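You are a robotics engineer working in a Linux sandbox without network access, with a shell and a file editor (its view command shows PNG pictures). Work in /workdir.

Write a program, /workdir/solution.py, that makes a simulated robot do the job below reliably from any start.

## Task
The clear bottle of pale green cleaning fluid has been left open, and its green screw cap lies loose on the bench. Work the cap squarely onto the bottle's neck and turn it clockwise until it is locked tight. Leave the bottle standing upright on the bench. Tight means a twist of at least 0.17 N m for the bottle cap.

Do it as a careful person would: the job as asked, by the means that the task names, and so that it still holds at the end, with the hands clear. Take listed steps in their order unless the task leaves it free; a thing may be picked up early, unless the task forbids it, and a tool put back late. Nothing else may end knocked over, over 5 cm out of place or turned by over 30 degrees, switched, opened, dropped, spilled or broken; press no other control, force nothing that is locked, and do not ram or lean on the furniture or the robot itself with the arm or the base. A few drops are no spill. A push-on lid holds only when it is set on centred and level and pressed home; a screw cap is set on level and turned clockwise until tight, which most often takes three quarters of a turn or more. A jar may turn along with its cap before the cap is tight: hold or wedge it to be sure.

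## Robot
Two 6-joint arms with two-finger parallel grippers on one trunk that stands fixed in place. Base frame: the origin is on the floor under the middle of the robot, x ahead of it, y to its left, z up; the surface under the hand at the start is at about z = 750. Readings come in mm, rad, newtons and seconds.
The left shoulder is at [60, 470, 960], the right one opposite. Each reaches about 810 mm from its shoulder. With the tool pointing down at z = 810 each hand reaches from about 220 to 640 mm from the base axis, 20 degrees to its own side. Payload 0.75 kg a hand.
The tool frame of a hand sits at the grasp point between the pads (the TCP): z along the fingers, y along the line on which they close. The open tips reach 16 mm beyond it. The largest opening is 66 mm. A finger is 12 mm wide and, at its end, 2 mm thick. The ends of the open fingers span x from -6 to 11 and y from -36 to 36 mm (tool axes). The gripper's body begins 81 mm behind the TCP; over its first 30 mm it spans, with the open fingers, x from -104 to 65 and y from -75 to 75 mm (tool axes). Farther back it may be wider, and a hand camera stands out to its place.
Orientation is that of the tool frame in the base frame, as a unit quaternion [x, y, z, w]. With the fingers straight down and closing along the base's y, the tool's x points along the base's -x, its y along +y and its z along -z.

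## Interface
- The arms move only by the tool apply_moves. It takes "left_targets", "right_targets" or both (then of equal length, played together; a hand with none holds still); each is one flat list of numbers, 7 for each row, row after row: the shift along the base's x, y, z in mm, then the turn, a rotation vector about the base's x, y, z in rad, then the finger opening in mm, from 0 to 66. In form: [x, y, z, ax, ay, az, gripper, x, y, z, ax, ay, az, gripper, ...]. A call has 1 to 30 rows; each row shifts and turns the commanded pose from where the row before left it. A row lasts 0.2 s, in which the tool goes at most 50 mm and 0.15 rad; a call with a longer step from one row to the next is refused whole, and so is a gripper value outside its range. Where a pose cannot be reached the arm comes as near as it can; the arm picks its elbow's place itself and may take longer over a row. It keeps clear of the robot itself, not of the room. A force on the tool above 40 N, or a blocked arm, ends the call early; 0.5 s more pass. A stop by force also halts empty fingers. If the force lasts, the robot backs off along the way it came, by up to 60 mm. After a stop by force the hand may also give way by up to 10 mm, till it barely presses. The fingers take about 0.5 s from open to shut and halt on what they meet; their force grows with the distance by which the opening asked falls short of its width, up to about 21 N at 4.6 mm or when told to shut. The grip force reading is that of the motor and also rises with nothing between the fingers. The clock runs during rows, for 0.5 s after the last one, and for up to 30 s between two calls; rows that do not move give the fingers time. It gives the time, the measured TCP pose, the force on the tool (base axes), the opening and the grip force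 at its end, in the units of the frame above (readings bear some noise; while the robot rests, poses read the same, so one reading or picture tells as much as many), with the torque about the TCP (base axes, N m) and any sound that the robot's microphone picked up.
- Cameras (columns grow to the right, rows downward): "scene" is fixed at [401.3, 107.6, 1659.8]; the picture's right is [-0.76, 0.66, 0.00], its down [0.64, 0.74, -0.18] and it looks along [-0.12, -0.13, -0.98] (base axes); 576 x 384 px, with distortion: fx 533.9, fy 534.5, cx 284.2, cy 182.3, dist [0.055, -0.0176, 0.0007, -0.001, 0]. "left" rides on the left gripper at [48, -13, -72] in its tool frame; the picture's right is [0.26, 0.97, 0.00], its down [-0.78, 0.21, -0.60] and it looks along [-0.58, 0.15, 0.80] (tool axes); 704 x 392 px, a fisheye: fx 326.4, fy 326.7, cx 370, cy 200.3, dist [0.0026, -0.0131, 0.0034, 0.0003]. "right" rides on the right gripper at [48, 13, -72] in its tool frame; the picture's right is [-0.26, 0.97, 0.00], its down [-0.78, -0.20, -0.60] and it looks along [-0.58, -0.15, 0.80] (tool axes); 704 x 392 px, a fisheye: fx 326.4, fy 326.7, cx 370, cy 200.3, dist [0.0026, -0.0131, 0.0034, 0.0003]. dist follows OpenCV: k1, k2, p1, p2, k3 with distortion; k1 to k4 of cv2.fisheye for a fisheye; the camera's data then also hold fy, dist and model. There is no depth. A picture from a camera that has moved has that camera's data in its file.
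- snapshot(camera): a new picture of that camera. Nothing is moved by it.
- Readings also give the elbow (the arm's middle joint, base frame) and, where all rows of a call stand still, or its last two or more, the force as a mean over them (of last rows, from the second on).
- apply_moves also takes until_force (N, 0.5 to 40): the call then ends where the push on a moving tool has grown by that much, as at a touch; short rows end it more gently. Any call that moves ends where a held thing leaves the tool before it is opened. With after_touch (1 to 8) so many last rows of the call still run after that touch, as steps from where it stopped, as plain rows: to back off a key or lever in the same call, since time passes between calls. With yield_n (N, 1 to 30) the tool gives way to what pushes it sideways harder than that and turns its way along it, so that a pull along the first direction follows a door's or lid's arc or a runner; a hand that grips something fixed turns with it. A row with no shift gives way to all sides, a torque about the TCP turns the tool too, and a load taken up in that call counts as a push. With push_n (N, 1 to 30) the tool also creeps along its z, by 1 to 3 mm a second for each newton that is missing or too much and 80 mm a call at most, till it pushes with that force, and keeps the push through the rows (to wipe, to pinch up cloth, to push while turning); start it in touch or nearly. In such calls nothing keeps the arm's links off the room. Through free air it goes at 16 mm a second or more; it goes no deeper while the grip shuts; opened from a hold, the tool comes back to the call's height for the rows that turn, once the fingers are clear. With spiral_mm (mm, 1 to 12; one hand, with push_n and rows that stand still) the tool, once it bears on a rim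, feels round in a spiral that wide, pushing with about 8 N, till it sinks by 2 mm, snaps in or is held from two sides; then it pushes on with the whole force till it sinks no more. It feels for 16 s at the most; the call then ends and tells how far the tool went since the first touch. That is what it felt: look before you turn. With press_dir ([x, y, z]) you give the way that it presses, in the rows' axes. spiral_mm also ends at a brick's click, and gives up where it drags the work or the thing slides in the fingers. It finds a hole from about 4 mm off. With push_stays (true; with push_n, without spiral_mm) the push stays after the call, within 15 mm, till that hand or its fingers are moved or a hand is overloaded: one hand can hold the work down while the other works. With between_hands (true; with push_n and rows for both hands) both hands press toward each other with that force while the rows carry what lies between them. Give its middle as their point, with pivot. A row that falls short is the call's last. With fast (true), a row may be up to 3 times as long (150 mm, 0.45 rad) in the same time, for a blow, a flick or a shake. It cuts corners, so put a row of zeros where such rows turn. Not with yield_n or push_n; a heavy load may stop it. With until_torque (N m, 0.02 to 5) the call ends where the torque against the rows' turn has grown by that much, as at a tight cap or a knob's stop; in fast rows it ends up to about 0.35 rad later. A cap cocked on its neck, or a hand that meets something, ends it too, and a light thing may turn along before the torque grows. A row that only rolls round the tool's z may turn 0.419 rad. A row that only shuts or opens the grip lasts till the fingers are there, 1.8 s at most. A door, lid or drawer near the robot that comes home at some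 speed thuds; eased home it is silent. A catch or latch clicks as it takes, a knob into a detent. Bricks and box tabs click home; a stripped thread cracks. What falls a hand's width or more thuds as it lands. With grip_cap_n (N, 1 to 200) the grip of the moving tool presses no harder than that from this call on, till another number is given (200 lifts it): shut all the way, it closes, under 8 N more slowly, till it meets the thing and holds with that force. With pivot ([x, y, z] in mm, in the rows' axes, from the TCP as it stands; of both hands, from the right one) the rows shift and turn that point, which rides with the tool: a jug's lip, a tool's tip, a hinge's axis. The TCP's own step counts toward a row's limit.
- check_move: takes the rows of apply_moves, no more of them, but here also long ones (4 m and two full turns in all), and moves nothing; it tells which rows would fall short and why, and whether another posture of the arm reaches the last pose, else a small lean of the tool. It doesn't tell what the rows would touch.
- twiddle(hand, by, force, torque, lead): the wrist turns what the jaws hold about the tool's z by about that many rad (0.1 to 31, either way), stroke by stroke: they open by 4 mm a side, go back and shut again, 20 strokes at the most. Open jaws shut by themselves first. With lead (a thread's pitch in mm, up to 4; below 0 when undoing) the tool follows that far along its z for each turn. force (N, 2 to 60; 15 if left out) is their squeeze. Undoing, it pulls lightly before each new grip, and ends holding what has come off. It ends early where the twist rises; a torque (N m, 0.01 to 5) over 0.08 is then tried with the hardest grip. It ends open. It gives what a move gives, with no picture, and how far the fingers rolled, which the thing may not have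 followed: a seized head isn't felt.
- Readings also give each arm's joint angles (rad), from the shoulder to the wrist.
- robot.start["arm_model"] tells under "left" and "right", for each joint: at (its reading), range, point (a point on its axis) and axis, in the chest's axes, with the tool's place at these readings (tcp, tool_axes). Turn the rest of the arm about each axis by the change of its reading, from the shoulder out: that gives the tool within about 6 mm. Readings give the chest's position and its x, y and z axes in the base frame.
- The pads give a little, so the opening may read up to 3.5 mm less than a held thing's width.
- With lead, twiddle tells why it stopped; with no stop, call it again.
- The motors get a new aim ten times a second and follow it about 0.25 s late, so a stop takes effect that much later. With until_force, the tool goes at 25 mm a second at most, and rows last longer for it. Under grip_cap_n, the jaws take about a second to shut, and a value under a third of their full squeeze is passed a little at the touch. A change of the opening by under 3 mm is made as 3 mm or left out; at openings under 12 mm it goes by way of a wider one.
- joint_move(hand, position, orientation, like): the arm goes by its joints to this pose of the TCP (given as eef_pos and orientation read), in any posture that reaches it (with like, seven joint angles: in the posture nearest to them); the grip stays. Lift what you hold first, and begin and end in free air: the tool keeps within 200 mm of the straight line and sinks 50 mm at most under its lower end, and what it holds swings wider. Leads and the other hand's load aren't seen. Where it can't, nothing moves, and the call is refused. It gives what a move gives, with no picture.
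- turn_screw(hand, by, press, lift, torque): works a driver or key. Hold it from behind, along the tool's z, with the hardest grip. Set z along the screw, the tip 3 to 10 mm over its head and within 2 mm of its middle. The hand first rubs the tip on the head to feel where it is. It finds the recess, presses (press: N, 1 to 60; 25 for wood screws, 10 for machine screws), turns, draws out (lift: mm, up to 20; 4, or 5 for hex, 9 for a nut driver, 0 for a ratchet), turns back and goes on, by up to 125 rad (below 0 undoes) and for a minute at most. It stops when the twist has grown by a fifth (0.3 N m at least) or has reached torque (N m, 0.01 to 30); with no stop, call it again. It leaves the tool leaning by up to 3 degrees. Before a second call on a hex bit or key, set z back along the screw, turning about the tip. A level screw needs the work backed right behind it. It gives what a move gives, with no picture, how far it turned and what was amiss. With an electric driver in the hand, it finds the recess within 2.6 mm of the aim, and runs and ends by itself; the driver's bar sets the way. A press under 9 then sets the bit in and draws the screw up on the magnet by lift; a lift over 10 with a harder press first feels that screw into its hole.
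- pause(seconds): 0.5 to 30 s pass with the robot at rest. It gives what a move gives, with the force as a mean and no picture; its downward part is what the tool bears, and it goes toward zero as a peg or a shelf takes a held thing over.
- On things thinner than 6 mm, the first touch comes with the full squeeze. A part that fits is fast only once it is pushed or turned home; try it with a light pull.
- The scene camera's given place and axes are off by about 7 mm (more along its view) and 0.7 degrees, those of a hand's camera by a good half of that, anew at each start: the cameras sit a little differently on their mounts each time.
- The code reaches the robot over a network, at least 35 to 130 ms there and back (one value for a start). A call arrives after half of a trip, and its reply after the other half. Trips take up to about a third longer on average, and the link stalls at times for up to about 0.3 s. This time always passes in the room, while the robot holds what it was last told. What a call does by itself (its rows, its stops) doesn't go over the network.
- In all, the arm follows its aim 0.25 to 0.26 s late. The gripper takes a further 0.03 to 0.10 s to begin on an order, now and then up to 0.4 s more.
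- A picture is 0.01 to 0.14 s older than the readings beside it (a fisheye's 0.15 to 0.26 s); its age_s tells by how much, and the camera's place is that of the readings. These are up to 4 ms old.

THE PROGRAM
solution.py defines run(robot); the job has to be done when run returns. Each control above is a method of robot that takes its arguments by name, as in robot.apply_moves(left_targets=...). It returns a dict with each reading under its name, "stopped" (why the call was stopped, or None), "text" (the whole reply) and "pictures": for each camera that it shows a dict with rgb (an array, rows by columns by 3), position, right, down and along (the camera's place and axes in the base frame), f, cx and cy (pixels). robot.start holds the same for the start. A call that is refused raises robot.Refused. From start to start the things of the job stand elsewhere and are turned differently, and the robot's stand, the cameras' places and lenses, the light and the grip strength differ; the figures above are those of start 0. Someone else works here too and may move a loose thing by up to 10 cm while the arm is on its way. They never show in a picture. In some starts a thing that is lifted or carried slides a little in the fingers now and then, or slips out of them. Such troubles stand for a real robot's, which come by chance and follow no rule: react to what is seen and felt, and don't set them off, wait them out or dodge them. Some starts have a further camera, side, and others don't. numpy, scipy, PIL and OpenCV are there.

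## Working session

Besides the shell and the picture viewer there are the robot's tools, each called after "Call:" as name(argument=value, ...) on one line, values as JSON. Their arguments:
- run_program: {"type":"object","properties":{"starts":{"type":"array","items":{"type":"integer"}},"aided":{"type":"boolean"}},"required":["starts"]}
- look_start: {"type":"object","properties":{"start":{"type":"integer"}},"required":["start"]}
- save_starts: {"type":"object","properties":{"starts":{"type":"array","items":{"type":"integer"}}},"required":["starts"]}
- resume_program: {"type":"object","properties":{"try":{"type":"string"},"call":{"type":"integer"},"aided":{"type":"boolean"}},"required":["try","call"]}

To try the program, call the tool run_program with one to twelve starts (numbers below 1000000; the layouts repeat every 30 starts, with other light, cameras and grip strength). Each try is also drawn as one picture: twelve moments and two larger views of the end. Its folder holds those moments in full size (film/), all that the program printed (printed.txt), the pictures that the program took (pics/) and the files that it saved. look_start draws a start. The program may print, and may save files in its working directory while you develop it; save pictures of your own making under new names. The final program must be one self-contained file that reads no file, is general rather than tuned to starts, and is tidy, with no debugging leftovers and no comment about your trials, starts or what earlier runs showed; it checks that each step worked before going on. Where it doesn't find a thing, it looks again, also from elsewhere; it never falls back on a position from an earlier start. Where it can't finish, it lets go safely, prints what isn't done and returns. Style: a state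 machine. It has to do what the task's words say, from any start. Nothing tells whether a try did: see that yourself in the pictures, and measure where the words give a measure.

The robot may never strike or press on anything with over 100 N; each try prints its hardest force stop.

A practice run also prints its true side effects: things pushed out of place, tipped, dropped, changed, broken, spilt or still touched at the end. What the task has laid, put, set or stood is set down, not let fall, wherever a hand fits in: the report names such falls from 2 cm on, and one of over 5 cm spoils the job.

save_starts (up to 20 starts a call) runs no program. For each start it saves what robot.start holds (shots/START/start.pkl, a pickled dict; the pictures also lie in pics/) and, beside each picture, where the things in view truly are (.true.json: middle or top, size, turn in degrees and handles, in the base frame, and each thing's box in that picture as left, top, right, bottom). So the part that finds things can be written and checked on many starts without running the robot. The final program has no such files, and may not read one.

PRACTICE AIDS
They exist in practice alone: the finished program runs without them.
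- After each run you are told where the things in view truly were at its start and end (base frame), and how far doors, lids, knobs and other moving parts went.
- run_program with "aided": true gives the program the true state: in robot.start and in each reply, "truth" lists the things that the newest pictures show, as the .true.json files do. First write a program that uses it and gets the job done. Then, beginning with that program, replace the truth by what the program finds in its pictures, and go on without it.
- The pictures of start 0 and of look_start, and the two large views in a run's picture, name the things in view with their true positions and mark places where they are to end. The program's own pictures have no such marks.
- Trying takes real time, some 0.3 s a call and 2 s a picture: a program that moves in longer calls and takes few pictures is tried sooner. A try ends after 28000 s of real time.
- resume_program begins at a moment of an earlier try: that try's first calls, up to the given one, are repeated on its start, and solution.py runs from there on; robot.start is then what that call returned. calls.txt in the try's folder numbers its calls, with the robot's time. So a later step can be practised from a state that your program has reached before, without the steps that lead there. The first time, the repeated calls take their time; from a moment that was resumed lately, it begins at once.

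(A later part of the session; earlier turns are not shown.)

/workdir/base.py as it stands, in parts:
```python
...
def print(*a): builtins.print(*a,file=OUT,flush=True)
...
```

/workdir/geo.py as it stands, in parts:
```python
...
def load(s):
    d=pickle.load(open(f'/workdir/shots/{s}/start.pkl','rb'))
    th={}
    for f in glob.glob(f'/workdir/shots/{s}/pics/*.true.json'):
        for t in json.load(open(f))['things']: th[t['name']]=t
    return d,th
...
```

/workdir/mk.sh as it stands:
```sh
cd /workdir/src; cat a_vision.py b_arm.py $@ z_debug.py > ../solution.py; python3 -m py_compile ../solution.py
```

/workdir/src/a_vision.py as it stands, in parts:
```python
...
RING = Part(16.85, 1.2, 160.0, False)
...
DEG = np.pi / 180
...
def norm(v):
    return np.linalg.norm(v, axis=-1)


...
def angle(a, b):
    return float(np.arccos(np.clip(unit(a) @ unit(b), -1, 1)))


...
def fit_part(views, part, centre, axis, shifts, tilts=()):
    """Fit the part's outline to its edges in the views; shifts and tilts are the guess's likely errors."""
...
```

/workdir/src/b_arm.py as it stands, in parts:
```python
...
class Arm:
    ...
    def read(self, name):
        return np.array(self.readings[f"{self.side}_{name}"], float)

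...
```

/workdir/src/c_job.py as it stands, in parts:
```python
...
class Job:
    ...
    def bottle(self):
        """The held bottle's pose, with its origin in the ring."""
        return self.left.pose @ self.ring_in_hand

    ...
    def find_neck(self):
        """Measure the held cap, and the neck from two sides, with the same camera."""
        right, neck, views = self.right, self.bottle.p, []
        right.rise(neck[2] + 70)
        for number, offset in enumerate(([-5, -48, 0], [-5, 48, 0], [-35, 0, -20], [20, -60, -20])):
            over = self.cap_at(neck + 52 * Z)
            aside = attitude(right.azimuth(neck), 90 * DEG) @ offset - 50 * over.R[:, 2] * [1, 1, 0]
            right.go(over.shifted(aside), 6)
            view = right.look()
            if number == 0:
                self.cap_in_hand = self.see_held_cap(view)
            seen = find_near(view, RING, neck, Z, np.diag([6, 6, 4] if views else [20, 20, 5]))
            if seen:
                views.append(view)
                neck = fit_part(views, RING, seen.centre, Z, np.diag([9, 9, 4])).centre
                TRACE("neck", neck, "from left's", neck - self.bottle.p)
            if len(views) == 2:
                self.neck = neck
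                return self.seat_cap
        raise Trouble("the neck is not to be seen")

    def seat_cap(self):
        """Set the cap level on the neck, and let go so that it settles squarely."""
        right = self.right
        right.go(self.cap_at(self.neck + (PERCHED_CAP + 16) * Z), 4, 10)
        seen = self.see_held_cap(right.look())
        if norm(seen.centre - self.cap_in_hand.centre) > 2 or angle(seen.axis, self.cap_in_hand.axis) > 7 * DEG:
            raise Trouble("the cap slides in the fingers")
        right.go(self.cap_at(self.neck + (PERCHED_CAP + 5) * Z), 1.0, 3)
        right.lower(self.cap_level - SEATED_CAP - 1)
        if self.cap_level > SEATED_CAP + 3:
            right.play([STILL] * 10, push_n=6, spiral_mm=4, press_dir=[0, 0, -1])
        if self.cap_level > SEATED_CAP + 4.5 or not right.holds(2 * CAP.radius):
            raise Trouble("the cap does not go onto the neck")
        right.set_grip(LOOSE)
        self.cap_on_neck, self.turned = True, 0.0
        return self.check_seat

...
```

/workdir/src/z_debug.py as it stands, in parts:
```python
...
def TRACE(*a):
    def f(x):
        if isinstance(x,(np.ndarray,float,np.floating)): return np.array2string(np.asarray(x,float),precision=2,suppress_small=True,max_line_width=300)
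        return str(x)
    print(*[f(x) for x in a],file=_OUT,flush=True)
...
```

```bash
cd /workdir && cat > st.py <<'E'
import sys,re,glob,pickle,numpy as np
def sq(s): return re.sub(r' +',' ',s).replace('[ ','[').replace(' ]',']')
def nums(s): return [float(x) for x in re.findall(r'-?\d+\.?\d*',s)]
for pat in sys.argv[1:]:
  for d in sorted(glob.glob(f'runs/{pat}'),key=lambda d:(d.split('_')[0],int(d.split('start')[1]))):
    T=open(d+'/out.txt').read().split('\n');o=[];st=''
    for l in T:
        if l.startswith('====='):
            st=l[6:]
            if st not in('take_stock','calibrate'): o.append('|'+''.join(w[0] for w in st.split('_')).upper()+('r' if st=='screw_cap' else ''))
        elif l.startswith('TROUBLE') or l.startswith('REFUSED'): o.append('!!'+l[8:])
        elif l.startswith('cal '): o.append('c%d/%.2f'%tuple(nums(l)[-2:]))
        elif l.startswith('slid'): o.append(l[5:])
        elif l.startswith('attitude'): o.append('att%d,%d'%tuple(nums(l)[:2]))
        elif l.startswith('in hand'): n=nums(l);o.append('ih(%.1f %.1f %.1f %.0f°)'%tuple(n[:4]))
        elif l.startswith('OFFSET'):
            s='o(%.1f %.1f %.1f)'%tuple(nums(l))
            if s!=o[-1]: o.append(s)
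        elif 'spiral_mm' in l: o.append('SPIRAL')
        elif l.startswith('near') and (st in('check_seat','let_go','check_result') or 'ring' in l): o.append('%.2f/%.2f'%tuple(nums(l)[-2:]))
        elif l.startswith('torques'): n=nums(l);o.append('free%.2f max%.2f turned%.0f grip%.0f'%(np.median(n[:6]),max(n[:-2]),n[-2],n[-1]))
        elif l.startswith(('final','seat ')): o.append(sq(l))
    print(d[5:],' '.join(o))
    L=pickle.load(open(d+'/log.pkl','rb'))
    for name,h in(('bottle cap','right'),('cleaning fluid bottle','left')):
        last=None;ev=[]
        for n,(nm,kw,r) in enumerate(L):
            if h+'_targets' in kw and nm=='apply_moves' and kw[h+'_targets'][6]==0: break
            for t in r.get('truth',[]):
                if t['name']==name:
                    if last is not None and np.linalg.norm(np.subtract(t['centre'],last))>4: ev.append((n,last,t['centre']))
                    last=t['centre']
        if ev: print('    MOVED',name,ev)
E
python3 st.py '016*'
```

```text
016_start3 c1365/0.22 c1962/0.20 |FB |GB 0.77/0.89 |PC att90,80 ih(0.3 -0.1 10.8 -0°) |CB 0 2 2 2 2 3 2 |SB |GB 0.77/0.64 |FN ih(1.0 0.2 11.0 0°) 0.99/0.92 1.00/1.00 |SC ih(2.0 0.7 10.2 3°) o(0.4 -0.2 31.6) o(-0.5 -0.4 17.2) |CS 1.00/0.67 |SCr free0.05 max0.75 turned287 grip33 |LG 1.00/0.75 final [-0.48 0.9 14.47]
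016_start4 c1289/0.20 c1545/0.20 |FB |GB 0.82/0.82 |PC att90,40 ih(0.9 -0.1 10.1 -2°) |CB 0 0 0 0 0 0 |SB |GB 0.82/0.75 |FN ih(0.8 -0.4 10.5 -1°) 1.00/0.94 1.00/0.97 |SC ih(1.1 0.1 9.9 -0°) o(-0.0 -0.3 30.3) o(-0.6 -1.8 16.2) |CS 1.00/0.67 |SCr free0.04 max0.62 turned308 grip33 |LG 1.00/0.89 final [-0.6 4.04 15.94]
016_start7 c1311/0.21 c1734/0.21 |FB |GB 0.70/0.86 |PC att66,0 ih(2.5 -0.7 10.3 -23°) |CB 0 0 0 0 0 0 0 0 |SB |GB 0.77/0.69 |FN ih(3.2 -0.5 9.2 -21°) 0.89/0.78 1.00/1.00 |SC ih(3.8 -0.6 9.2 -20°) o(0.3 0.8 29.4) o(1.0 0.8 17.7) |CS 1.00/0.64 |SCr free0.04 max0.56 turned276 grip32 |LG 1.00/0.81 final [0.3 1.86 16.18]
016_start8 c1919/0.19 c1886/0.19 |FB |GB 0.73/0.62 |PC |CB 0 0 0 |SB |GB 0.70/0.76 |PC att90,0 ih(0.7 -0.3 8.1 -0°) |CB 0 0 0 0 0 0 |SB |GB 0.79/0.72 |FN ih(0.8 -0.4 11.0 -1°) 0.53/0.49 1.00/0.92 |SC ih(2.3 0.2 9.4 2°) !!the cap slides in the fingers |WR |FN ih(0.6 -0.0 10.8 -1°) 0.49/0.46 1.00/1.00 |SC ih(1.9 0.1 9.8 3°) o(-1.6 -0.4 32.1) o(-2.6 -1.9 15.7) |CS 1.00/0.65 |SCr free0.04 max0.58 turned289 grip27 |LG 1.00/0.76 final [-0.71 0.91 14.12]
016_start9 c1513/0.21 c2499/0.18 |FB |GB 0.59/0.62 |PC att78,0 ih(1.3 0.2 9.0 -12°) |CB 0 0 0 0 0 0 |SB |GB 0.62/0.69 |FN ih(1.2 -0.3 8.7 -12°) 1.00/0.94 1.00/0.93 |SC ih(1.6 0.1 8.7 -12°) o(-0.0 0.8 30.6) o(0.3 0.2 15.9) |CS 0.99/0.56 |SCr free0.04 max0.69 turned288 grip33 |LG 1.00/0.75 final [-1.23 -0.05 14.31]
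016_start11 c1804/0.19 c2137/0.19 |FB |GB 0.75/0.81 |PC att56,0 ih(3.4 0.4 9.9 -31°) |CB 0 17 |SB |GB 0.72/0.60 |CB 0 0 0 3 3 3 |SB |GB 0.78/0.67 |FN ih(4.2 0.3 8.0 -28°) 1.00/0.78 1.00/1.00 |SC ih(4.0 0.4 8.5 -28°) o(0.1 0.8 30.9) o(-0.2 0.1 16.4) |CS 1.00/0.60 |SCr free0.07 max0.64 turned288 grip32 |LG 1.00/0.68 final [-1.07 -2.28 13.33]
016_start12 c1686/0.20 c2341/0.20 |FB |GB 0.76/0.69 |PC att90,40 ih(2.0 0.2 10.5 -1°) |CB 0 0 0 0 0 0 0 0 |SB |GB 0.79/0.57 |FN ih(1.8 0.1 10.6 1°) 1.00/0.93 1.00/1.00 |SC ih(2.5 0.5 10.0 2°) o(0.3 -0.2 32.4) o(-0.4 -0.6 17.4) |CS 1.00/0.68 |SCr free0.01 max0.56 turned276 grip24 |LG 1.00/0.75 final [-1.21 -0.93 14.07]
016_start14 c1637/0.22 c1996/0.20 |FB |GB 0.73/0.75 |PC att78,0 ih(2.5 -0.7 9.8 -12°) |CB 0 -1 0 1 0 0 1 |SB |GB 0.79/0.71 |FN ih(2.8 -0.7 10.0 -11°) 0.68/0.64 0.99/0.94 |SC ih(2.7 -0.5 10.0 -11°) o(-0.8 0.2 31.5) o(-0.8 0.9 16.9) |CS 1.00/0.64 |SCr free0.04 max0.50 turned272 grip33 |LG 1.00/0.72 final [-4.41 4.74 15.15]
016_start15 c2014/0.19 c1203/0.20 |FB |GB 0.75/0.67 |PC att78,0 ih(1.3 -0.2 8.5 -11°) |CB 0 0 0 0 0 0 0 |SB |GB 0.80/0.69 |FN ih(1.6 -0.1 8.9 -11°) 0.70/0.65 1.00/0.96 |SC ih(1.3 0.1 8.5 -11°) o(0.2 0.9 30.6) o(0.4 0.8 18.5) |CS 1.00/0.65 |SCr free0.06 max0.70 turned272 grip33 |LG 1.00/0.69 final [-0.99 -1.5 13.94]
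016_start16 c1481/0.20 c1411/0.20 |FB |GB 0.78/0.61 |PC att90,0 ih(0.3 0.7 10.6 -0°) |CB 0 0 0 0 |SB |GB 0.81/0.58 |FN ih(0.2 0.1 10.4 -1°) 1.00/0.93 1.00/0.99 |SC ih(1.4 0.8 9.7 3°) o(-0.1 -0.1 30.3) o(-0.7 -1.7 15.6) |CS 1.00/0.54 |SCr free0.01 max0.55 turned288 grip33 |LG 1.00/0.78 final [-0.11 2.02 16.18]
```

```bash
cd /workdir && grep -h torques runs/016*/out.txt runs/015*/out.txt | sed 's/  */ /g; s/0\././g' | cut -c1-220; grep -h "from left" runs/016*/out.txt | sed 's/  */ /g' | awk 'NR%2==0' | cut -d"'" -f2 | tr '\n' ' '; grep -h -E "^      \[" runs/016*/out.txt | sort | uniq -c | sort -rn | head
```

```text
torques [ .07 .08 .04 .07 -.01 .07 .02 .11 .04 .07 .08 .02 .06 .03 . .18 .21 .3 .3 .34 .34 .64] turned 287.95 grip 32.
torques [-.01 -.04 .09 .01 .07 . .06 .04 .05 .04 .08 .04 .04 .1 .13 .19 .29 .24 .28 .36 .33 .56] turned 275.67 grip 24.
torques [ .06 .04 -.03 -.03 .07 .04 .02 .06 . -.08 .04 .01 .06 .01 .15 .08 .3 .5 ] turned 272.32 grip 33.2
torques [-.03 .04 .09 -.03 .07 .12 .09 .04 .03 .08 .05 .08 .02 .06 .07 .35 .32 .7 ] turned 271.67 grip 33.1
torques [-.04 .02 -.01 .01 .03 .05 .03 .08 .1 .05 -.07 -.05 .14 .07 .03 . .2 .26 .31 .23 .3 .55] turned 288.05 grip 33.4
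torques [-.01 .01 .02 .11 .08 .09 . -.03 .01 -.01 .06 . .03 .03 .08 .25 .18 .34 .36 .39 .4 .75] turned 287.36 grip 33.2
torques [.01 .03 .08 .05 .04 .05 .06 .02 .04 .04 .1 .03 .01 .01 .09 .09 .17 .18 .25 .34 .31 .32 .43 .62] turned 308.12 grip 33.3
torques [ .06 .05 .04 .02 .02 .07 .05 -.04 .02 . .04 .08 .02 .04 .05 .25 .29 .32 .56] turned 276.16 grip 32.2
torques [ .07 .04 .03 .03 .03 .04 .04 -.02 .07 .06 .05 .09 .05 .07 .09 .13 .31 .37 .58] turned 288.62 grip 26.9
torques [ .05 .03 .06 .01 .04 .03 -.02 .04 .08 .01 .06 .06 -.02 .02 .05 .16 .2 .3 .25 .37 .34 .69] turned 287.88 grip 32.6
torques [ .07 -.02 .02 .04 .06 .07 .05 .03 .03 .02 .07 .1 .03 .03 .08 .32 .31 .55]
torques [-.01 .1 .09 .05 .04 .02 .04 .03 .07 .05 . .07 .05 .06 .07 .09 .23 .28 .31 .38 .38 .35 .45 .55]
torques [ .09 .1 .08 .1 .11 .11 .02 -.01 .07 .03 .04 . . .03 .06 .16 .3 .35 .44 .54]
torques [. .1 .05 . .06 .04 .06 .05 .02 .05 .03 .03 .08 .12 .16 .21 .29 .35 .31 .33 .63]
torques [ .05 -.01 .03 .02 -.03 .12 .04 .06 -.01 .08 .03 .09 .04 .04 .09 .14 .23 .27 .33 .38 .32 .26 .32 .55]
s [-6.81 -6.67 1.78] s [-2.63 13.49 -0.85] s [20.18 5.23 9.23] s [21.77 -3.38 4.14] s [-21.42 12.53 -6.86] s [-26.88 8.34 -2.82] s [-7.56 -3.37 -2.87] s [19.96 7.75 0.96] s [17.64 5.27 9.98] s [17.76 5.49 9.73] s [6.65 1.35 2.63]       1       ["left hand out of reach, approached as far as the arm can: row 13 (row 13: the arm would meet the robot's body; short by 3.0 mm and 0.0 rad)"]
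```

View /workdir/runs/016_start11/film.png

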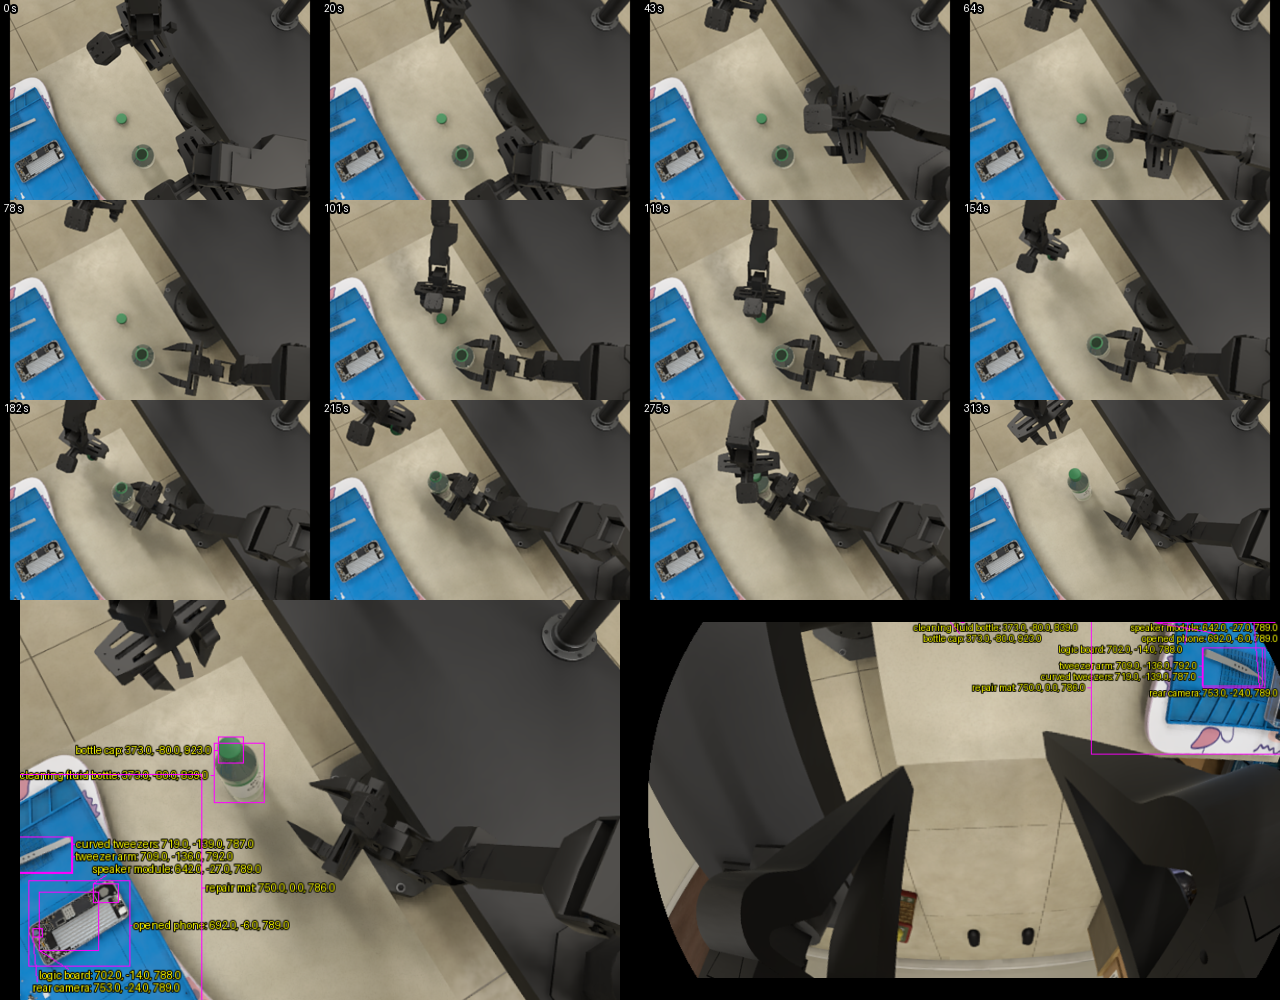

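```bash
cd /workdir && python3 - <<'E'
p='src/c_job.py';s=open(p).read()
s=s.replace("self.cap_in_hand.centre) > 2 or angle(seen.axis, self.cap_in_hand.axis) > 7 * DEG","self.cap_in_hand.centre) > 3 or angle(seen.axis, self.cap_in_hand.axis) > 8 * DEG")
s=s.replace("[-5, 48, 0], [-35, 0, -20], [20, -60, -20])","[-5, 48, 0], [-5, -40, 0], [-35, 0, -20])")
s=s.replace('''            if seen:
                views.append(view)
                neck = fit_part(views, RING, seen.centre, Z, np.diag([9, 9, 4])).centre
                TRACE("neck", neck, "from left's", neck - self.bottle.p)
            if len(views) == 2:
                self.neck = neck
''','''            neck = seen.centre if seen else neck
            if seen and seen.share > 0.6:
                views.append(view)
            if len(views) == 2:
                self.neck = fit_part(views, RING, neck, Z, np.diag([9, 9, 4])).centre
                TRACE("neck", self.neck, "from left's", self.neck - self.bottle.p)
''')
open(p,'w').write(s)
E
sh mk.sh c_job.py
```

```text
(no output)
```

Call:
run_program(starts=[17,18,19,20,21,22,23,24,25,26,27,28], aided=true)

```text
start 17: the program ran to its end; ended at 286 s after 189 calls; force stops 0; side effects: none; picture: runs/017_start17/film.png
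truly, at the start (base frame, mm): cleaning fluid bottle middle [498.0, 143.0, 839.0], turned -134.0 degrees; bottle cap middle [420.0, -50.0, 758.0], turned -90.0 degrees; fan rotor middle [547.0, 410.0, 1156.0], turned to -0.2 degrees (shut 0.0, open 360.0); tilting fan head middle [547.0, 439.0, 1157.0], turned to -0.0 degrees (shut 0.0, open 30.0); fan dial middle [516.0, 481.0, 951.0], turned to 0.0 degrees (shut 0.0, open 120.0); speaker module middle [649.0, 206.0, 800.0], turned -85.0 degrees; speaker module middle [642.0, -77.0, 789.0], turned -88.0 degrees
truly, at the end (base frame, mm): cleaning fluid bottle middle [380.0, -68.0, 839.0], turned -157.0 degrees; bottle cap middle [380.0, -68.0, 923.0], turned -13.0 degrees; speaker module middle [642.0, -77.0, 789.0], turned -88.0 degrees; opened phone middle [692.0, -56.0, 789.0], turned -88.0 degrees; tweezer arm middle [709.0, -186.0, 792.0], turned to 3.2 degrees (shut 0.0, open 3.0); curved tweezers middle [719.0, -189.0, 787.0], turned -5.0 degrees; logic board middle [702.0, -64.0, 788.0], turned -88.0 degrees; rear camera middle [753.0, -74.0, 789.0], turned -88.0 degrees
truly, parts that move: fan rotor turns from 0 (shut) to 360 (open) degrees: -0.2 at the start, -0.2 to -0.2 on the way, -0.2 at the end; tilting fan head turns from 0 (shut) to 30 (open) degrees: -0 at the start, -0 to -0 on the way, -0 at the end; fan dial turns from 0 (shut) to 120 (open) degrees: 0 at the start, 0 to 0 on the way, 0 at the end; tweezer arm turns from 0 (shut) to 3 (open) degrees: 3.2 at the start, 3.2 to 3.2 on the way, 3.2 at the end; cross screwdriver swivel turns from 0 (shut) to 360 (open) degrees: -1.6 at the start, -1.6 to -1.6 on the way, -1.6 at the end; lamp switch turns from -12 (shut) to 12 (open)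 degrees: 12 at the start, 12 to 12 on the way, 12 at the end; left folding leg turns from 0 (shut) to 102 (open) degrees: 0.1 at the start, 0.1 to 0.1 on the way, 0.1 at the end; right folding leg turns from 0 (shut) to 102 (open) degrees: 0.1 at the start, 0.1 to 0.1 on the way, 0.1 at the end
done True

start 18: the program ran to its end; ended at 373 s after 269 calls; force stops 0; side effects: none; picture: runs/017_start18/film.png
truly, at the start (base frame, mm): cleaning fluid bottle middle [365.0, 91.0, 839.0], turned -22.0 degrees; bottle cap middle [370.0, -50.0, 758.0], turned -90.0 degrees; fan rotor middle [497.0, 410.0, 1156.0], turned to -0.2 degrees (shut 0.0, open 360.0); tilting fan head middle [497.0, 439.0, 1157.0], turned to -0.0 degrees (shut 0.0, open 30.0); speaker module middle [592.0, -77.0, 789.0], turned -88.0 degrees; fan dial middle [466.0, 481.0, 951.0], turned to 0.0 degrees (shut 0.0, open 120.0)
truly, at the end (base frame, mm): cleaning fluid bottle middle [363.0, -71.0, 839.0], turned -46.0 degrees; bottle cap middle [363.0, -71.0, 923.0], turned 41.0 degrees; speaker module middle [592.0, -77.0, 789.0], turned -88.0 degrees; speaker module middle [599.0, 206.0, 800.0], turned -85.0 degrees; phone screw middle [646.0, 89.0, 786.0], turned -100.0 degrees; speaker module middle [612.0, 201.0, 793.0], turned -81.0 degrees; opened phone middle [642.0, -56.0, 789.0], turned -88.0 degrees; logic board middle [652.0, -64.0, 788.0], turned -88.0 degrees; tweezer arm middle [659.0, -186.0, 792.0], turned to 3.2 degrees (shut 0.0, open 3.0); curved tweezers middle [669.0, -189.0, 787.0], turned -5.0 degrees; opened phone middle [647.0, 230.0, 800.0], turned -85.0 degrees; logic board middle [657.0, 223.0, 799.0], turned -85.0 degrees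; opened phone middle [659.0, 228.0, 793.0], turned -81.0 degrees; mobile phone middle [660.0, 224.0, 786.0], turned -88.0 degrees; logic board middle [670.0, 221.0, 792.0], turned -81.0 degrees; repair mat middle [700.0, -50.0, 786.0], turned -88.0 degrees
truly, parts that move: fan rotor turns from 0 (shut) to 360 (open) degrees: -0.2 at the start, -0.2 to -0.2 on the way, -0.2 at the end; tilting fan head turns from 0 (shut) to 30 (open) degrees: -0 at the start, -0 to -0 on the way, -0 at the end; fan dial turns from 0 (shut) to 120 (open) degrees: 0 at the start, 0 to 0 on the way, 0 at the end; tweezer arm turns from 0 (shut) to 3 (open) degrees: 3.2 at the start, 3.2 to 3.2 on the way, 3.2 at the end; cross screwdriver swivel turns from 0 (shut) to 360 (open) degrees: -1.6 at the start, -1.6 to -1.6 on the way, -1.6 at the end; lamp switch turns from -12 (shut) to 12 (open) degrees: 12 at the start, 12 to 12 on the way, 12 at the end; left folding leg turns from 0 (shut) to 102 (open) degrees: 0.1 at the start, 0.1 to 0.1 on the way, 0.1 at the end; right folding leg turns from 0 (shut) to 102 (open) degrees: 0.1 at the start, 0.1 to 0.1 on the way, 0.1 at the end
done True

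start 19: the program ran to its end; ended at 288 s after 194 calls; force stops 0; side effects: none; picture: runs/017_start19/film.png
truly, at the start (base frame, mm): cleaning fluid bottle middle [501.0, 139.0, 839.0], turned 117.0 degrees; fan rotor middle [547.0, 409.0, 1156.0], turned to -0.2 degrees (shut 0.0, open 360.0); bottle cap middle [420.0, -50.0, 758.0], turned -90.0 degrees; tilting fan head middle [547.0, 439.0, 1157.0], turned to -0.0 degrees (shut 0.0, open 30.0); fan dial middle [516.0, 481.0, 951.0], turned to 0.0 degrees (shut 0.0, open 120.0); speaker module middle [649.0, 206.0, 800.0], turned -85.0 degrees
truly, at the end (base frame, mm): cleaning fluid bottle middle [388.0, -65.0, 839.0], turned 97.0 degrees; bottle cap middle [388.0, -65.0, 923.0], turned 2.0 degrees; speaker module middle [642.0, -77.0, 789.0], turned -88.0 degrees; opened phone middle [692.0, -56.0, 789.0], turned -88.0 degrees; tweezer arm middle [709.0, -186.0, 792.0], turned to 3.2 degrees (shut 0.0, open 3.0); curved tweezers middle [718.0, -189.0, 787.0], turned -5.0 degrees; logic board middle [702.0, -64.0, 788.0], turned -88.0 degrees; rear camera middle [753.0, -74.0, 789.0], turned -88.0 degrees; repair mat middle [750.0, -50.0, 786.0], turned -88.0 degrees
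truly, parts that move: fan rotor turns from 0 (shut) to 360 (open) degrees: -0.2 at the start, -0.2 to -0.2 on the way, -0.2 at the end; tilting fan head turns from 0 (shut) to 30 (open) degrees: -0 at the start, -0 to -0 on the way, -0 at the end; fan dial turns from 0 (shut) to 120 (open) degrees: 0 at the start, 0 to 0 on the way, 0 at the end; tweezer arm turns from 0 (shut) to 3 (open) degrees: 3.2 at the start, 3.2 to 3.2 on the way, 3.2 at the end; cross screwdriver swivel turns from 0 (shut) to 360 (open) degrees: -1.6 at the start, -1.6 to -1.6 on the way, -1.6 at the end; lamp switch turns from -12 (shut) to 12 (open) degrees: 12 at the start, 12 to 12 on the way, 12 at the end; left folding leg turns from 0 (shut) to 102 (open) degrees: 0.1 at the start, 0.1 to 0.1 on the way, 0.1 at the end; right folding leg turns from 0 (shut) to 102 (open) degrees: 0.1 at the start, 0.1 to 0.1 on the way, 0.1 at the end
done True

start 20: the program ran to its end; ended at 332 s after 220 calls; force stops 0; side effects: none; picture: runs/017_start20/film.png
truly, at the start (base frame, mm): cleaning fluid bottle middle [465.0, 134.0, 839.0], turned 98.0 degrees; bottle cap middle [420.0, 0.0, 758.0], turned -90.0 degrees; fan rotor middle [547.0, 459.0, 1156.0], turned to -0.2 degrees (shut 0.0, open 360.0); tilting fan head middle [547.0, 489.0, 1157.0], turned to -0.0 degrees (shut 0.0, open 30.0); speaker module middle [642.0, -27.0, 789.0], turned -88.0 degrees; opened phone middle [692.0, -6.0, 789.0], turned -88.0 degrees; tweezer arm middle [709.0, -136.0, 792.0], turned to 3.2 degrees (shut 0.0, open 3.0); logic board middle [702.0, -14.0, 788.0], turned -88.0 degrees; curved tweezers middle [719.0, -139.0, 787.0], turned -5.0 degrees
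truly, at the end (base frame, mm): cleaning fluid bottle middle [378.0, -72.0, 839.0], turned 75.0 degrees; bottle cap middle [378.0, -72.0, 923.0], turned -14.0 degrees; speaker module middle [642.0, -27.0, 789.0], turned -88.0 degrees; opened phone middle [692.0, -6.0, 789.0], turned -88.0 degrees; logic board middle [702.0, -14.0, 788.0], turned -88.0 degrees; tweezer arm middle [709.0, -136.0, 792.0], turned to 3.2 degrees (shut 0.0, open 3.0); curved tweezers middle [719.0, -139.0, 787.0], turned -5.0 degrees; rear camera middle [753.0, -24.0, 789.0], turned -88.0 degrees; repair mat middle [750.0, 0.0, 786.0], turned -88.0 degrees
truly, parts that move: fan rotor turns from 0 (shut) to 360 (open) degrees: -0.2 at the start, -0.2 to -0.2 on the way, -0.2 at the end; tilting fan head turns from 0 (shut) to 30 (open) degrees: -0 at the start, -0 to -0 on the way, -0 at the end; tweezer arm turns from 0 (shut) to 3 (open) degrees: 3.2 at the start, 3.2 to 3.2 on the way, 3.2 at the end; fan dial turns from 0 (shut) to 120 (open) degrees: 0 at the start, 0 to 0 on the way, 0 at the end; lamp switch turns from -12 (shut) to 12 (open) degrees: 12 at the start, 12 to 12 on the way, 12 at the end; left folding leg turns from 0 (shut) to 102 (open) degrees: 0.1 at the start, 0.1 to 0.1 on the way, 0.1 at the end; right folding leg turns from 0 (shut) to 102 (open) degrees: 0.1 at the start, 0.1 to 0.1 on the way, 0.1 at the end; cross screwdriver swivel turns from 0 (shut) to 360 (open) degrees: -1.6 at the start, -1.6 to -1.6 on the way, -1.6 at the end
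done True

start 21: the program ran to its end; ended at 310 s after 174 calls; force stops 0; side effects: fan head was changed; picture: runs/017_start21/film.png
truly, at the start (base frame, mm): cleaning fluid bottle middle [341.0, 149.0, 839.0], turned -47.0 degrees; fan rotor middle [497.0, 459.0, 1156.0], turned to -0.2 degrees (shut 0.0, open 360.0); tilting fan head middle [497.0, 489.0, 1157.0], turned to -0.0 degrees (shut 0.0, open 30.0); bottle cap middle [370.0, 0.0, 758.0], turned -90.0 degrees; speaker module middle [599.0, 256.0, 800.0], turned -85.0 degrees; speaker module middle [592.0, -27.0, 789.0], turned -88.0 degrees; opened phone middle [647.0, 280.0, 800.0], turned -85.0 degrees; table fan middle [501.0, 524.0, 935.0], turned -90.0 degrees; logic board middle [657.0, 272.0, 799.0], turned -85.0 degrees; opened phone middle [659.0, 277.0, 793.0], turned -82.0 degrees; mobile phone middle [660.0, 274.0, 786.0], turned -88.0 degrees; opened phone middle [642.0, -6.0, 789.0], turned -88.0 degrees
truly, at the end (base frame, mm): cleaning fluid bottle middle [341.0, 149.0, 839.0], turned -47.0 degrees; bottle cap middle [370.0, 0.0, 758.0], turned -90.0 degrees; speaker module middle [599.0, 256.0, 800.0], turned -85.0 degrees; opened phone middle [647.0, 280.0, 800.0], turned -85.0 degrees; logic board middle [657.0, 272.0, 799.0], turned -85.0 degrees; opened phone middle [659.0, 277.0, 793.0], turned -82.0 degrees; speaker module middle [592.0, -27.0, 789.0], turned -88.0 degrees; mobile phone middle [660.0, 274.0, 786.0], turned -88.0 degrees; opened phone middle [642.0, -6.0, 789.0], turned -88.0 degrees; logic board middle [652.0, -14.0, 788.0], turned -88.0 degrees; left folding leg middle [718.0, 143.0, 760.0], turned to 0.1 degrees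 (shut 0.0, open 102.0); tweezer arm middle [659.0, -136.0, 792.0], turned to 3.2 degrees (shut 0.0, open 3.0); connector plate middle [725.0, 58.0, 786.0], turned -87.0 degrees; curved tweezers middle [669.0, -139.0, 787.0], turned -5.0 degrees; repair mat middle [700.0, 0.0, 786.0], turned -88.0 degrees; lap desk middle [717.0, 28.0, 766.0], turned -90.0 degrees
truly, parts that move: fan rotor turns from 0 (shut) to 360 (open) degrees: -0.2 at the start, -0.2 to -0.2 on the way, -0.2 at the end; tilting fan head turns from 0 (shut) to 30 (open) degrees: -0 at the start, -0 to 8.5 on the way, 8.5 at the end; tweezer arm turns from 0 (shut) to 3 (open) degrees: 3.2 at the start, 3.2 to 3.2 on the way, 3.2 at the end; cross screwdriver swivel turns from 0 (shut) to 360 (open) degrees: -1.6 at the start, -1.6 to -1.6 on the way, -1.6 at the end; fan dial turns from 0 (shut) to 120 (open) degrees: 0 at the start, 0 to 0 on the way, 0 at the end; lamp switch turns from -12 (shut) to 12 (open) degrees: 12 at the start, 12 to 12 on the way, 12 at the end; left folding leg turns from 0 (shut) to 102 (open) degrees: 0.1 at the start, 0.1 to 0.1 on the way, 0.1 at the end
grip_bottle the left hand cannot reach [338. 172. 821.]
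grip_bottle the left hand cannot reach [340. 190. 821.]
grip_bottle the left hand cannot reach [339. 189. 822.]
grip_bottle the left hand cannot reach [340. 189. 822.]
done False

start 22: the program ran to its end; ended at 273 s after 185 calls; force stops 0; side effects: none; picture: runs/017_start22/film.png
truly, at the start (base frame, mm): cleaning fluid bottle middle [310.0, 80.0, 839.0], turned 166.0 degrees; fan rotor middle [497.0, 409.0, 1156.0], turned to -0.2 degrees (shut 0.0, open 360.0); tilting fan head middle [497.0, 439.0, 1157.0], turned to -0.0 degrees (shut 0.0, open 30.0); bottle cap middle [370.0, -50.0, 758.0], turned -90.0 degrees; speaker module middle [599.0, 206.0, 800.0], turned -85.0 degrees; table fan middle [501.0, 474.0, 935.0], turned -90.0 degrees; opened phone middle [647.0, 230.0, 800.0], turned -85.0 degrees; logic board middle [657.0, 222.0, 799.0], turned -85.0 degrees; opened phone middle [659.0, 227.0, 793.0], turned -82.0 degrees; mobile phone middle [660.0, 224.0, 786.0], turned -88.0 degrees; speaker module middle [592.0, -77.0, 789.0], turned -88.0 degrees; inline switch middle [666.0, 301.0, 761.0], turned -78.0 degrees; ribbed parts tray middle [676.0, 288.0, 752.0], turned -90.0 degrees
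truly, at the end (base frame, mm): cleaning fluid bottle middle [389.0, -68.0, 839.0], turned -180.0 degrees; bottle cap middle [389.0, -68.0, 923.0], turned -17.0 degrees; speaker module middle [592.0, -77.0, 789.0], turned -88.0 degrees; opened phone middle [642.0, -56.0, 789.0], turned -88.0 degrees; logic board middle [652.0, -64.0, 788.0], turned -88.0 degrees; tweezer arm middle [659.0, -186.0, 792.0], turned to 3.2 degrees (shut 0.0, open 3.0); curved tweezers middle [668.0, -189.0, 787.0], turned -5.0 degrees; rear camera middle [703.0, -74.0, 789.0], turned -88.0 degrees; repair mat middle [700.0, -50.0, 786.0], turned -88.0 degrees; left folding leg middle [718.0, 93.0, 760.0], turned to 0.1 degrees (shut 0.0, open 102.0); connector plate middle [725.0, 8.0, 786.0], turned -87.0 degrees; lap desk middle [717.0, -22.0, 766.0], turned -90.0 degrees; right folding leg middle [718.0, -137.0, 760.0], turned to 0.1 degrees (shut 0.0, open 102.0); flash module middle [747.0, 7.0, 786.0], turned -80.0 degrees; flat screwdriver middle [773.0, -146.0, 799.0], turned 177.0 degrees; front camera middle [753.0, -60.0, 787.0], turned -88.0 degrees
truly, parts that move: fan rotor turns from 0 (shut) to 360 (open) degrees: -0.2 at the start, -0.2 to -0.2 on the way, -0.2 at the end; tilting fan head turns from 0 (shut) to 30 (open) degrees: -0 at the start, -0 to -0 on the way, -0 at the end; tweezer arm turns from 0 (shut) to 3 (open) degrees: 3.2 at the start, 3.2 to 3.2 on the way, 3.2 at the end; fan dial turns from 0 (shut) to 120 (open) degrees: 0 at the start, 0 to 0 on the way, 0 at the end; lamp switch turns from -12 (shut) to 12 (open) degrees: 12 at the start, 12 to 12 on the way, 12 at the end; left folding leg turns from 0 (shut) to 102 (open) degrees: 0.1 at the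 start, 0.1 to 0.1 on the way, 0.1 at the end; right folding leg turns from 0 (shut) to 102 (open) degrees: 0.1 at the start, 0.1 to 0.1 on the way, 0.1 at the end; flat screwdriver swivel turns from 0 (shut) to 360 (open) degrees: 0 at the start, 0 to 0 on the way, 0 at the end
done True

start 23: the program ran to its end; ended at 287 s after 191 calls; force stops 0; side effects: none; picture: runs/017_start23/film.png
truly, at the start (base frame, mm): cleaning fluid bottle middle [418.0, 199.0, 839.0], turned -49.0 degrees; bottle cap middle [470.0, 0.0, 758.0], turned -90.0 degrees; fan rotor middle [597.0, 459.0, 1156.0], turned to -0.2 degrees (shut 0.0, open 360.0); tilting fan head middle [597.0, 489.0, 1157.0], turned to -0.0 degrees (shut 0.0, open 30.0); speaker module middle [692.0, -27.0, 789.0], turned -88.0 degrees
truly, at the end (base frame, mm): cleaning fluid bottle middle [387.0, -66.0, 839.0], turned -71.0 degrees; bottle cap middle [387.0, -66.0, 923.0], turned 2.0 degrees; speaker module middle [692.0, -27.0, 789.0], turned -88.0 degrees; opened phone middle [742.0, -6.0, 789.0], turned -88.0 degrees; logic board middle [752.0, -14.0, 788.0], turned -88.0 degrees; tweezer arm middle [759.0, -136.0, 792.0], turned to 3.2 degrees (shut 0.0, open 3.0); curved tweezers middle [769.0, -139.0, 787.0], turned -5.0 degrees
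truly, parts that move: fan rotor turns from 0 (shut) to 360 (open) degrees: -0.2 at the start, -0.2 to -0.2 on the way, -0.2 at the end; tilting fan head turns from 0 (shut) to 30 (open) degrees: -0 at the start, -0 to -0 on the way, -0 at the end; tweezer arm turns from 0 (shut) to 3 (open) degrees: 3.2 at the start, 3.2 to 3.2 on the way, 3.2 at the end; fan dial turns from 0 (shut) to 120 (open) degrees: 0 at the start, 0 to 0 on the way, 0 at the end; left folding leg turns from 0 (shut) to 102 (open) degrees: 0.1 at the start, 0.1 to 0.1 on the way, 0.1 at the end; right folding leg turns from 0 (shut) to 102 (open) degrees: 0.1 at the start, 0.1 to 0.1 on the way, 0.1 at the end; lamp switch turns from -12 (shut) to 12 (open) degrees: 12 at the start, 12 to 12 on the way, 12 at the end
done True

start 24: the program ran to its end; ended at 276 s after 196 calls; force stops 0; side effects: none; picture: runs/017_start24/film.png
truly, at the start (base frame, mm): cleaning fluid bottle middle [419.0, 35.0, 839.0], turned -137.0 degrees; bottle cap middle [420.0, -100.0, 758.0], turned -90.0 degrees; fan rotor middle [547.0, 360.0, 1156.0], turned to -0.2 degrees (shut 0.0, open 360.0); tilting fan head middle [547.0, 389.0, 1157.0], turned to -0.0 degrees (shut 0.0, open 30.0); speaker module middle [642.0, -127.0, 789.0], turned -88.0 degrees; fan dial middle [516.0, 431.0, 951.0], turned to 0.0 degrees (shut 0.0, open 120.0)
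truly, at the end (base frame, mm): cleaning fluid bottle middle [369.0, -66.0, 839.0], turned -143.0 degrees; bottle cap middle [369.0, -66.0, 923.0], turned -6.0 degrees; speaker module middle [642.0, -127.0, 789.0], turned -88.0 degrees; phone screw middle [696.0, 39.0, 786.0], turned -100.0 degrees; opened phone middle [692.0, -106.0, 789.0], turned -88.0 degrees; logic board middle [702.0, -114.0, 788.0], turned -88.0 degrees; tweezer arm middle [709.0, -236.0, 792.0], turned to 3.2 degrees (shut 0.0, open 3.0); curved tweezers middle [719.0, -239.0, 787.0], turned -5.0 degrees; opened phone middle [697.0, 180.0, 800.0], turned -85.0 degrees; opened phone middle [709.0, 178.0, 793.0], turned -81.0 degrees; mobile phone middle [710.0, 174.0, 786.0], turned -88.0 degrees; rear camera middle [753.0, -124.0, 789.0], turned -88.0 degrees
truly, parts that move: fan rotor turns from 0 (shut) to 360 (open) degrees: -0.2 at the start, -0.2 to -0.2 on the way, -0.2 at the end; tilting fan head turns from 0 (shut) to 30 (open) degrees: -0 at the start, -0 to -0 on the way, -0 at the end; fan dial turns from 0 (shut) to 120 (open) degrees: 0 at the start, 0 to 0 on the way, 0 at the end; tweezer arm turns from 0 (shut) to 3 (open) degrees: 3.2 at the start, 3.2 to 3.2 on the way, 3.2 at the end; lamp switch turns from -12 (shut) to 12 (open) degrees: 12 at the start, 12 to 12 on the way, 12 at the end; left folding leg turns from 0 (shut) to 102 (open) degrees: 0.1 at the start, 0.1 to 0.1 on the way, 0.1 at the end; right folding leg turns from 0 (shut) to 102 (open) degrees: 0.1 at the start, 0.1 to 0.1 on the way, 0.1 at the end; flat screwdriver swivel turns from 0 (shut) to 360 (open) degrees: 0 at the start, 0 to 0 on the way, 0 at the end
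pick_cap the right hand does not get to [ 400. -240.  790.]
withdraw_right the right hand does not get to [ 420. -126.  821.]
done True

start 25: the program ran to its end; ended at 328 s after 228 calls; force stops 0; side effects: none; picture: runs/017_start25/film.png
truly, at the start (base frame, mm): cleaning fluid bottle middle [341.0, 129.0, 839.0], turned 46.0 degrees; bottle cap middle [420.0, 0.0, 758.0], turned -90.0 degrees; fan rotor middle [547.0, 459.0, 1156.0], turned to -0.2 degrees (shut 0.0, open 360.0); tilting fan head middle [547.0, 489.0, 1157.0], turned to -0.0 degrees (shut 0.0, open 30.0)
truly, at the end (base frame, mm): cleaning fluid bottle middle [372.0, -67.0, 839.0], turned 38.0 degrees; bottle cap middle [372.0, -67.0, 923.0], turned -12.0 degrees; speaker module middle [642.0, -27.0, 789.0], turned -88.0 degrees; opened phone middle [692.0, -6.0, 789.0], turned -88.0 degrees; logic board middle [702.0, -14.0, 788.0], turned -88.0 degrees; tweezer arm middle [709.0, -136.0, 792.0], turned to 3.2 degrees (shut 0.0, open 3.0); curved tweezers middle [719.0, -139.0, 787.0], turned -5.0 degrees
truly, parts that move: fan rotor turns from 0 (shut) to 360 (open) degrees: -0.2 at the start, -0.2 to -0.2 on the way, -0.2 at the end; tilting fan head turns from 0 (shut) to 30 (open) degrees: -0 at the start, -0 to -0 on the way, -0 at the end; tweezer arm turns from 0 (shut) to 3 (open) degrees: 3.2 at the start, 3.2 to 3.2 on the way, 3.2 at the end; fan dial turns from 0 (shut) to 120 (open) degrees: 0 at the start, 0 to 0 on the way, 0 at the end; lamp switch turns from -12 (shut) to 12 (open) degrees: 12 at the start, 12 to 12 on the way, 12 at the end; left folding leg turns from 0 (shut) to 102 (open) degrees: 0.1 at the start, 0.1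 to 0.1 on the way, 0.1 at the end; right folding leg turns from 0 (shut) to 102 (open) degrees: 0.1 at the start, 0.1 to 0.1 on the way, 0.1 at the end; cross screwdriver swivel turns from 0 (shut) to 360 (open) degrees: -1.6 at the start, -1.6 to -1.6 on the way, -1.6 at the end
done True

start 26: the program ran to its end; ended at 275 s after 185 calls; force stops 0; side effects: none; picture: runs/017_start26/film.png
truly, at the start (base frame, mm): cleaning fluid bottle middle [441.0, 139.0, 839.0], turned 140.0 degrees; fan rotor middle [497.0, 459.0, 1156.0], turned to -0.2 degrees (shut 0.0, open 360.0); tilting fan head middle [497.0, 489.0, 1157.0], turned to -0.0 degrees (shut 0.0, open 30.0); fan dial middle [466.0, 531.0, 951.0], turned to 0.0 degrees (shut 0.0, open 120.0); bottle cap middle [370.0, 0.0, 758.0], turned -90.0 degrees; speaker module middle [599.0, 256.0, 800.0], turned -85.0 degrees; speaker module middle [592.0, -27.0, 789.0], turned -88.0 degrees; table fan middle [501.0, 524.0, 935.0], turned -90.0 degrees; opened phone middle [647.0, 280.0, 800.0], turned -85.0 degrees; logic board middle [657.0, 272.0, 799.0], turned -85.0 degrees; opened phone middle [659.0, 277.0, 793.0], turned -82.0 degrees; opened phone middle [642.0, -6.0, 789.0], turned -88.0 degrees; tweezer arm middle [659.0, -136.0, 792.0], turned to 3.2 degrees (shut 0.0, open 3.0); mobile phone middle [660.0, 274.0, 786.0], turned -88.0 degrees; curved tweezers middle [669.0, -139.0, 787.0], turned -5.0 degrees; logic board middle [652.0, -14.0, 788.0], turned -88.0 degrees
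truly, at the end (base frame, mm): cleaning fluid bottle middle [391.0, -63.0, 839.0], turned 126.0 degrees; bottle cap middle [391.0, -63.0, 923.0], turned 75.0 degrees; speaker module middle [592.0, -27.0, 789.0], turned -88.0 degrees; opened phone middle [642.0, -6.0, 789.0], turned -88.0 degrees; logic board middle [652.0, -14.0, 788.0], turned -88.0 degrees; tweezer arm middle [659.0, -136.0, 792.0], turned to 3.2 degrees (shut 0.0, open 3.0); curved tweezers middle [669.0, -139.0, 787.0], turned -5.0 degrees; rear camera middle [703.0, -24.0, 789.0], turned -88.0 degrees; repair mat middle [700.0, 0.0, 786.0], turned -88.0 degrees; lap desk middle [717.0, 28.0, 766.0], turned -90.0 degrees; left folding leg middle [718.0, 143.0, 760.0], turned to 0.1 degrees (shut 0.0, open 102.0); right folding leg middle [718.0, -87.0, 760.0], turned to 0.1 degrees (shut 0.0, open 102.0); front camera middle [753.0, -10.0, 787.0], turned -88.0 degrees; cross screwdriver swivel middle [779.0, -218.0, 822.0], turned to -1.6 degrees (shut 0.0, open 360.0); flat screwdriver middle [773.0, -96.0, 799.0], turned 177.0 degrees
truly, parts that move: fan rotor turns from 0 (shut) to 360 (open) degrees: -0.2 at the start, -0.2 to -0.2 on the way, -0.2 at the end; tilting fan head turns from 0 (shut) to 30 (open) degrees: -0 at the start, -0 to -0 on the way, -0 at the end; fan dial turns from 0 (shut) to 120 (open) degrees: 0 at the start, 0 to 0 on the way, 0 at the end; tweezer arm turns from 0 (shut) to 3 (open) degrees: 3.2 at the start, 3.2 to 3.2 on the way, 3.2 at the end; lamp neck turns from -45 (shut) to 45 (open) degrees: 0 at the start, 0 to 0 on the way, 0 at the end; cross screwdriver swivel turns from 0 (shut) to 360 (open) degrees: -1.6 at the start, -1.6 to -1.6 on the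 way, -1.6 at the end; lamp switch turns from -12 (shut) to 12 (open) degrees: 12 at the start, 12 to 12 on the way, 12 at the end; left folding leg turns from 0 (shut) to 102 (open) degrees: 0.1 at the start, 0.1 to 0.1 on the way, 0.1 at the end
done True

start 27: the program ran to its end; ended at 303 s after 207 calls; force stops 0; side effects: none; picture: runs/017_start27/film.png
truly, at the start (base frame, mm): cleaning fluid bottle middle [441.0, 158.0, 839.0], turned -34.0 degrees; bottle cap middle [420.0, -50.0, 758.0], turned -90.0 degrees; fan rotor middle [547.0, 409.0, 1156.0], turned to -0.2 degrees (shut 0.0, open 360.0); tilting fan head middle [547.0, 439.0, 1157.0], turned to -0.0 degrees (shut 0.0, open 30.0); speaker module middle [642.0, -77.0, 789.0], turned -88.0 degrees; fan dial middle [516.0, 481.0, 951.0], turned to 0.0 degrees (shut 0.0, open 120.0); opened phone middle [692.0, -56.0, 789.0], turned -88.0 degrees; logic board middle [702.0, -64.0, 788.0], turned -88.0 degrees
truly, at the end (base frame, mm): cleaning fluid bottle middle [366.0, -71.0, 839.0], turned -47.0 degrees; bottle cap middle [366.0, -71.0, 923.0], turned -12.0 degrees; opened phone middle [692.0, -56.0, 789.0], turned -88.0 degrees; tweezer arm middle [709.0, -186.0, 792.0], turned to 3.2 degrees (shut 0.0, open 3.0)
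truly, parts that move: fan rotor turns from 0 (shut) to 360 (open) degrees: -0.2 at the start, -0.2 to -0.2 on the way, -0.2 at the end; tilting fan head turns from 0 (shut) to 30 (open) degrees: -0 at the start, -0 to -0 on the way, -0 at the end; fan dial turns from 0 (shut) to 120 (open) degrees: 0 at the start, 0 to 0 on the way, 0 at the end; tweezer arm turns from 0 (shut) to 3 (open) degrees: 3.2 at the start, 3.2 to 3.2 on the way, 3.2 at the end; lamp switch turns from -12 (shut) to 12 (open) degrees: 12 at the start, 12 to 12 on the way, 12 at the end; left folding leg turns from 0 (shut) to 102 (open) degrees: 0.1 at the start, 0.1 to 0.1 on the way, 0.1 at the end; right folding leg turns from 0 (shut) to 102 (open) degrees: 0.1 at the start, 0.1 to 0.1 on the way, 0.1 at the end; cross screwdriver swivel turns from 0 (shut) to 360 (open) degrees: -1.6 at the start, -1.6 to -1.6 on the way, -1.6 at the end
screw_cap the cap does not get tight
done True

start 28: the program ran to its end; ended at 281 s after 188 calls; force stops 0; side effects: none; picture: runs/017_start28/film.png
truly, at the start (base frame, mm): cleaning fluid bottle middle [344.0, 102.0, 839.0], turned 121.0 degrees; fan rotor middle [547.0, 359.0, 1156.0], turned to -0.2 degrees (shut 0.0, open 360.0); tilting fan head middle [547.0, 389.0, 1157.0], turned to -0.0 degrees (shut 0.0, open 30.0); bottle cap middle [420.0, -100.0, 758.0], turned -90.0 degrees; fan dial middle [516.0, 431.0, 951.0], turned to 0.0 degrees (shut 0.0, open 120.0)
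truly, at the end (base frame, mm): cleaning fluid bottle middle [377.0, -65.0, 839.0], turned 114.0 degrees; bottle cap middle [377.0, -65.0, 923.0], turned 1.0 degrees; speaker module middle [642.0, -127.0, 789.0], turned -88.0 degrees; opened phone middle [692.0, -106.0, 789.0], turned -88.0 degrees; logic board middle [702.0, -114.0, 788.0], turned -88.0 degrees; opened phone middle [697.0, 180.0, 800.0], turned -85.0 degrees; tweezer arm middle [709.0, -236.0, 792.0], turned to 3.2 degrees (shut 0.0, open 3.0); curved tweezers middle [718.0, -239.0, 787.0], turned -5.0 degrees; opened phone middle [709.0, 177.0, 793.0], turned -82.0 degrees; mobile phone middle [710.0, 174.0, 786.0], turned -88.0 degrees; rear camera middle [753.0, -124.0, 789.0], turned -88.0 degrees; repair mat middle [750.0, -100.0, 786.0], turned -88.0 degrees
truly, parts that move: fan rotor turns from 0 (shut) to 360 (open) degrees: -0.2 at the start, -0.2 to -0.2 on the way, -0.2 at the end; tilting fan head turns from 0 (shut) to 30 (open) degrees: -0 at the start, -0 to -0 on the way, -0 at the end; fan dial turns from 0 (shut) to 120 (open) degrees: 0 at the start, 0 to 0 on the way, 0 at the end; tweezer arm turns from 0 (shut) to 3 (open) degrees: 3.2 at the start, 3.2 to 3.2 on the way, 3.2 at the end; lamp switch turns from -12 (shut) to 12 (open) degrees: 12 at the start, 12 to 12 on the way, 12 at the end; left folding leg turns from 0 (shut) to 102 (open) degrees: 0.1 at the start, 0.1 to 0.1 on the way, 0.1 at the end; right folding leg turns from 0 (shut) to 102 (open) degrees: 0.1 at the start, 0.1 to 0.1 on the way, 0.1 at the end; cross screwdriver swivel turns from 0 (shut) to 360 (open) degrees: -1.6 at the start, -1.6 to -1.6 on the way, -1.6 at the end
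done True
```

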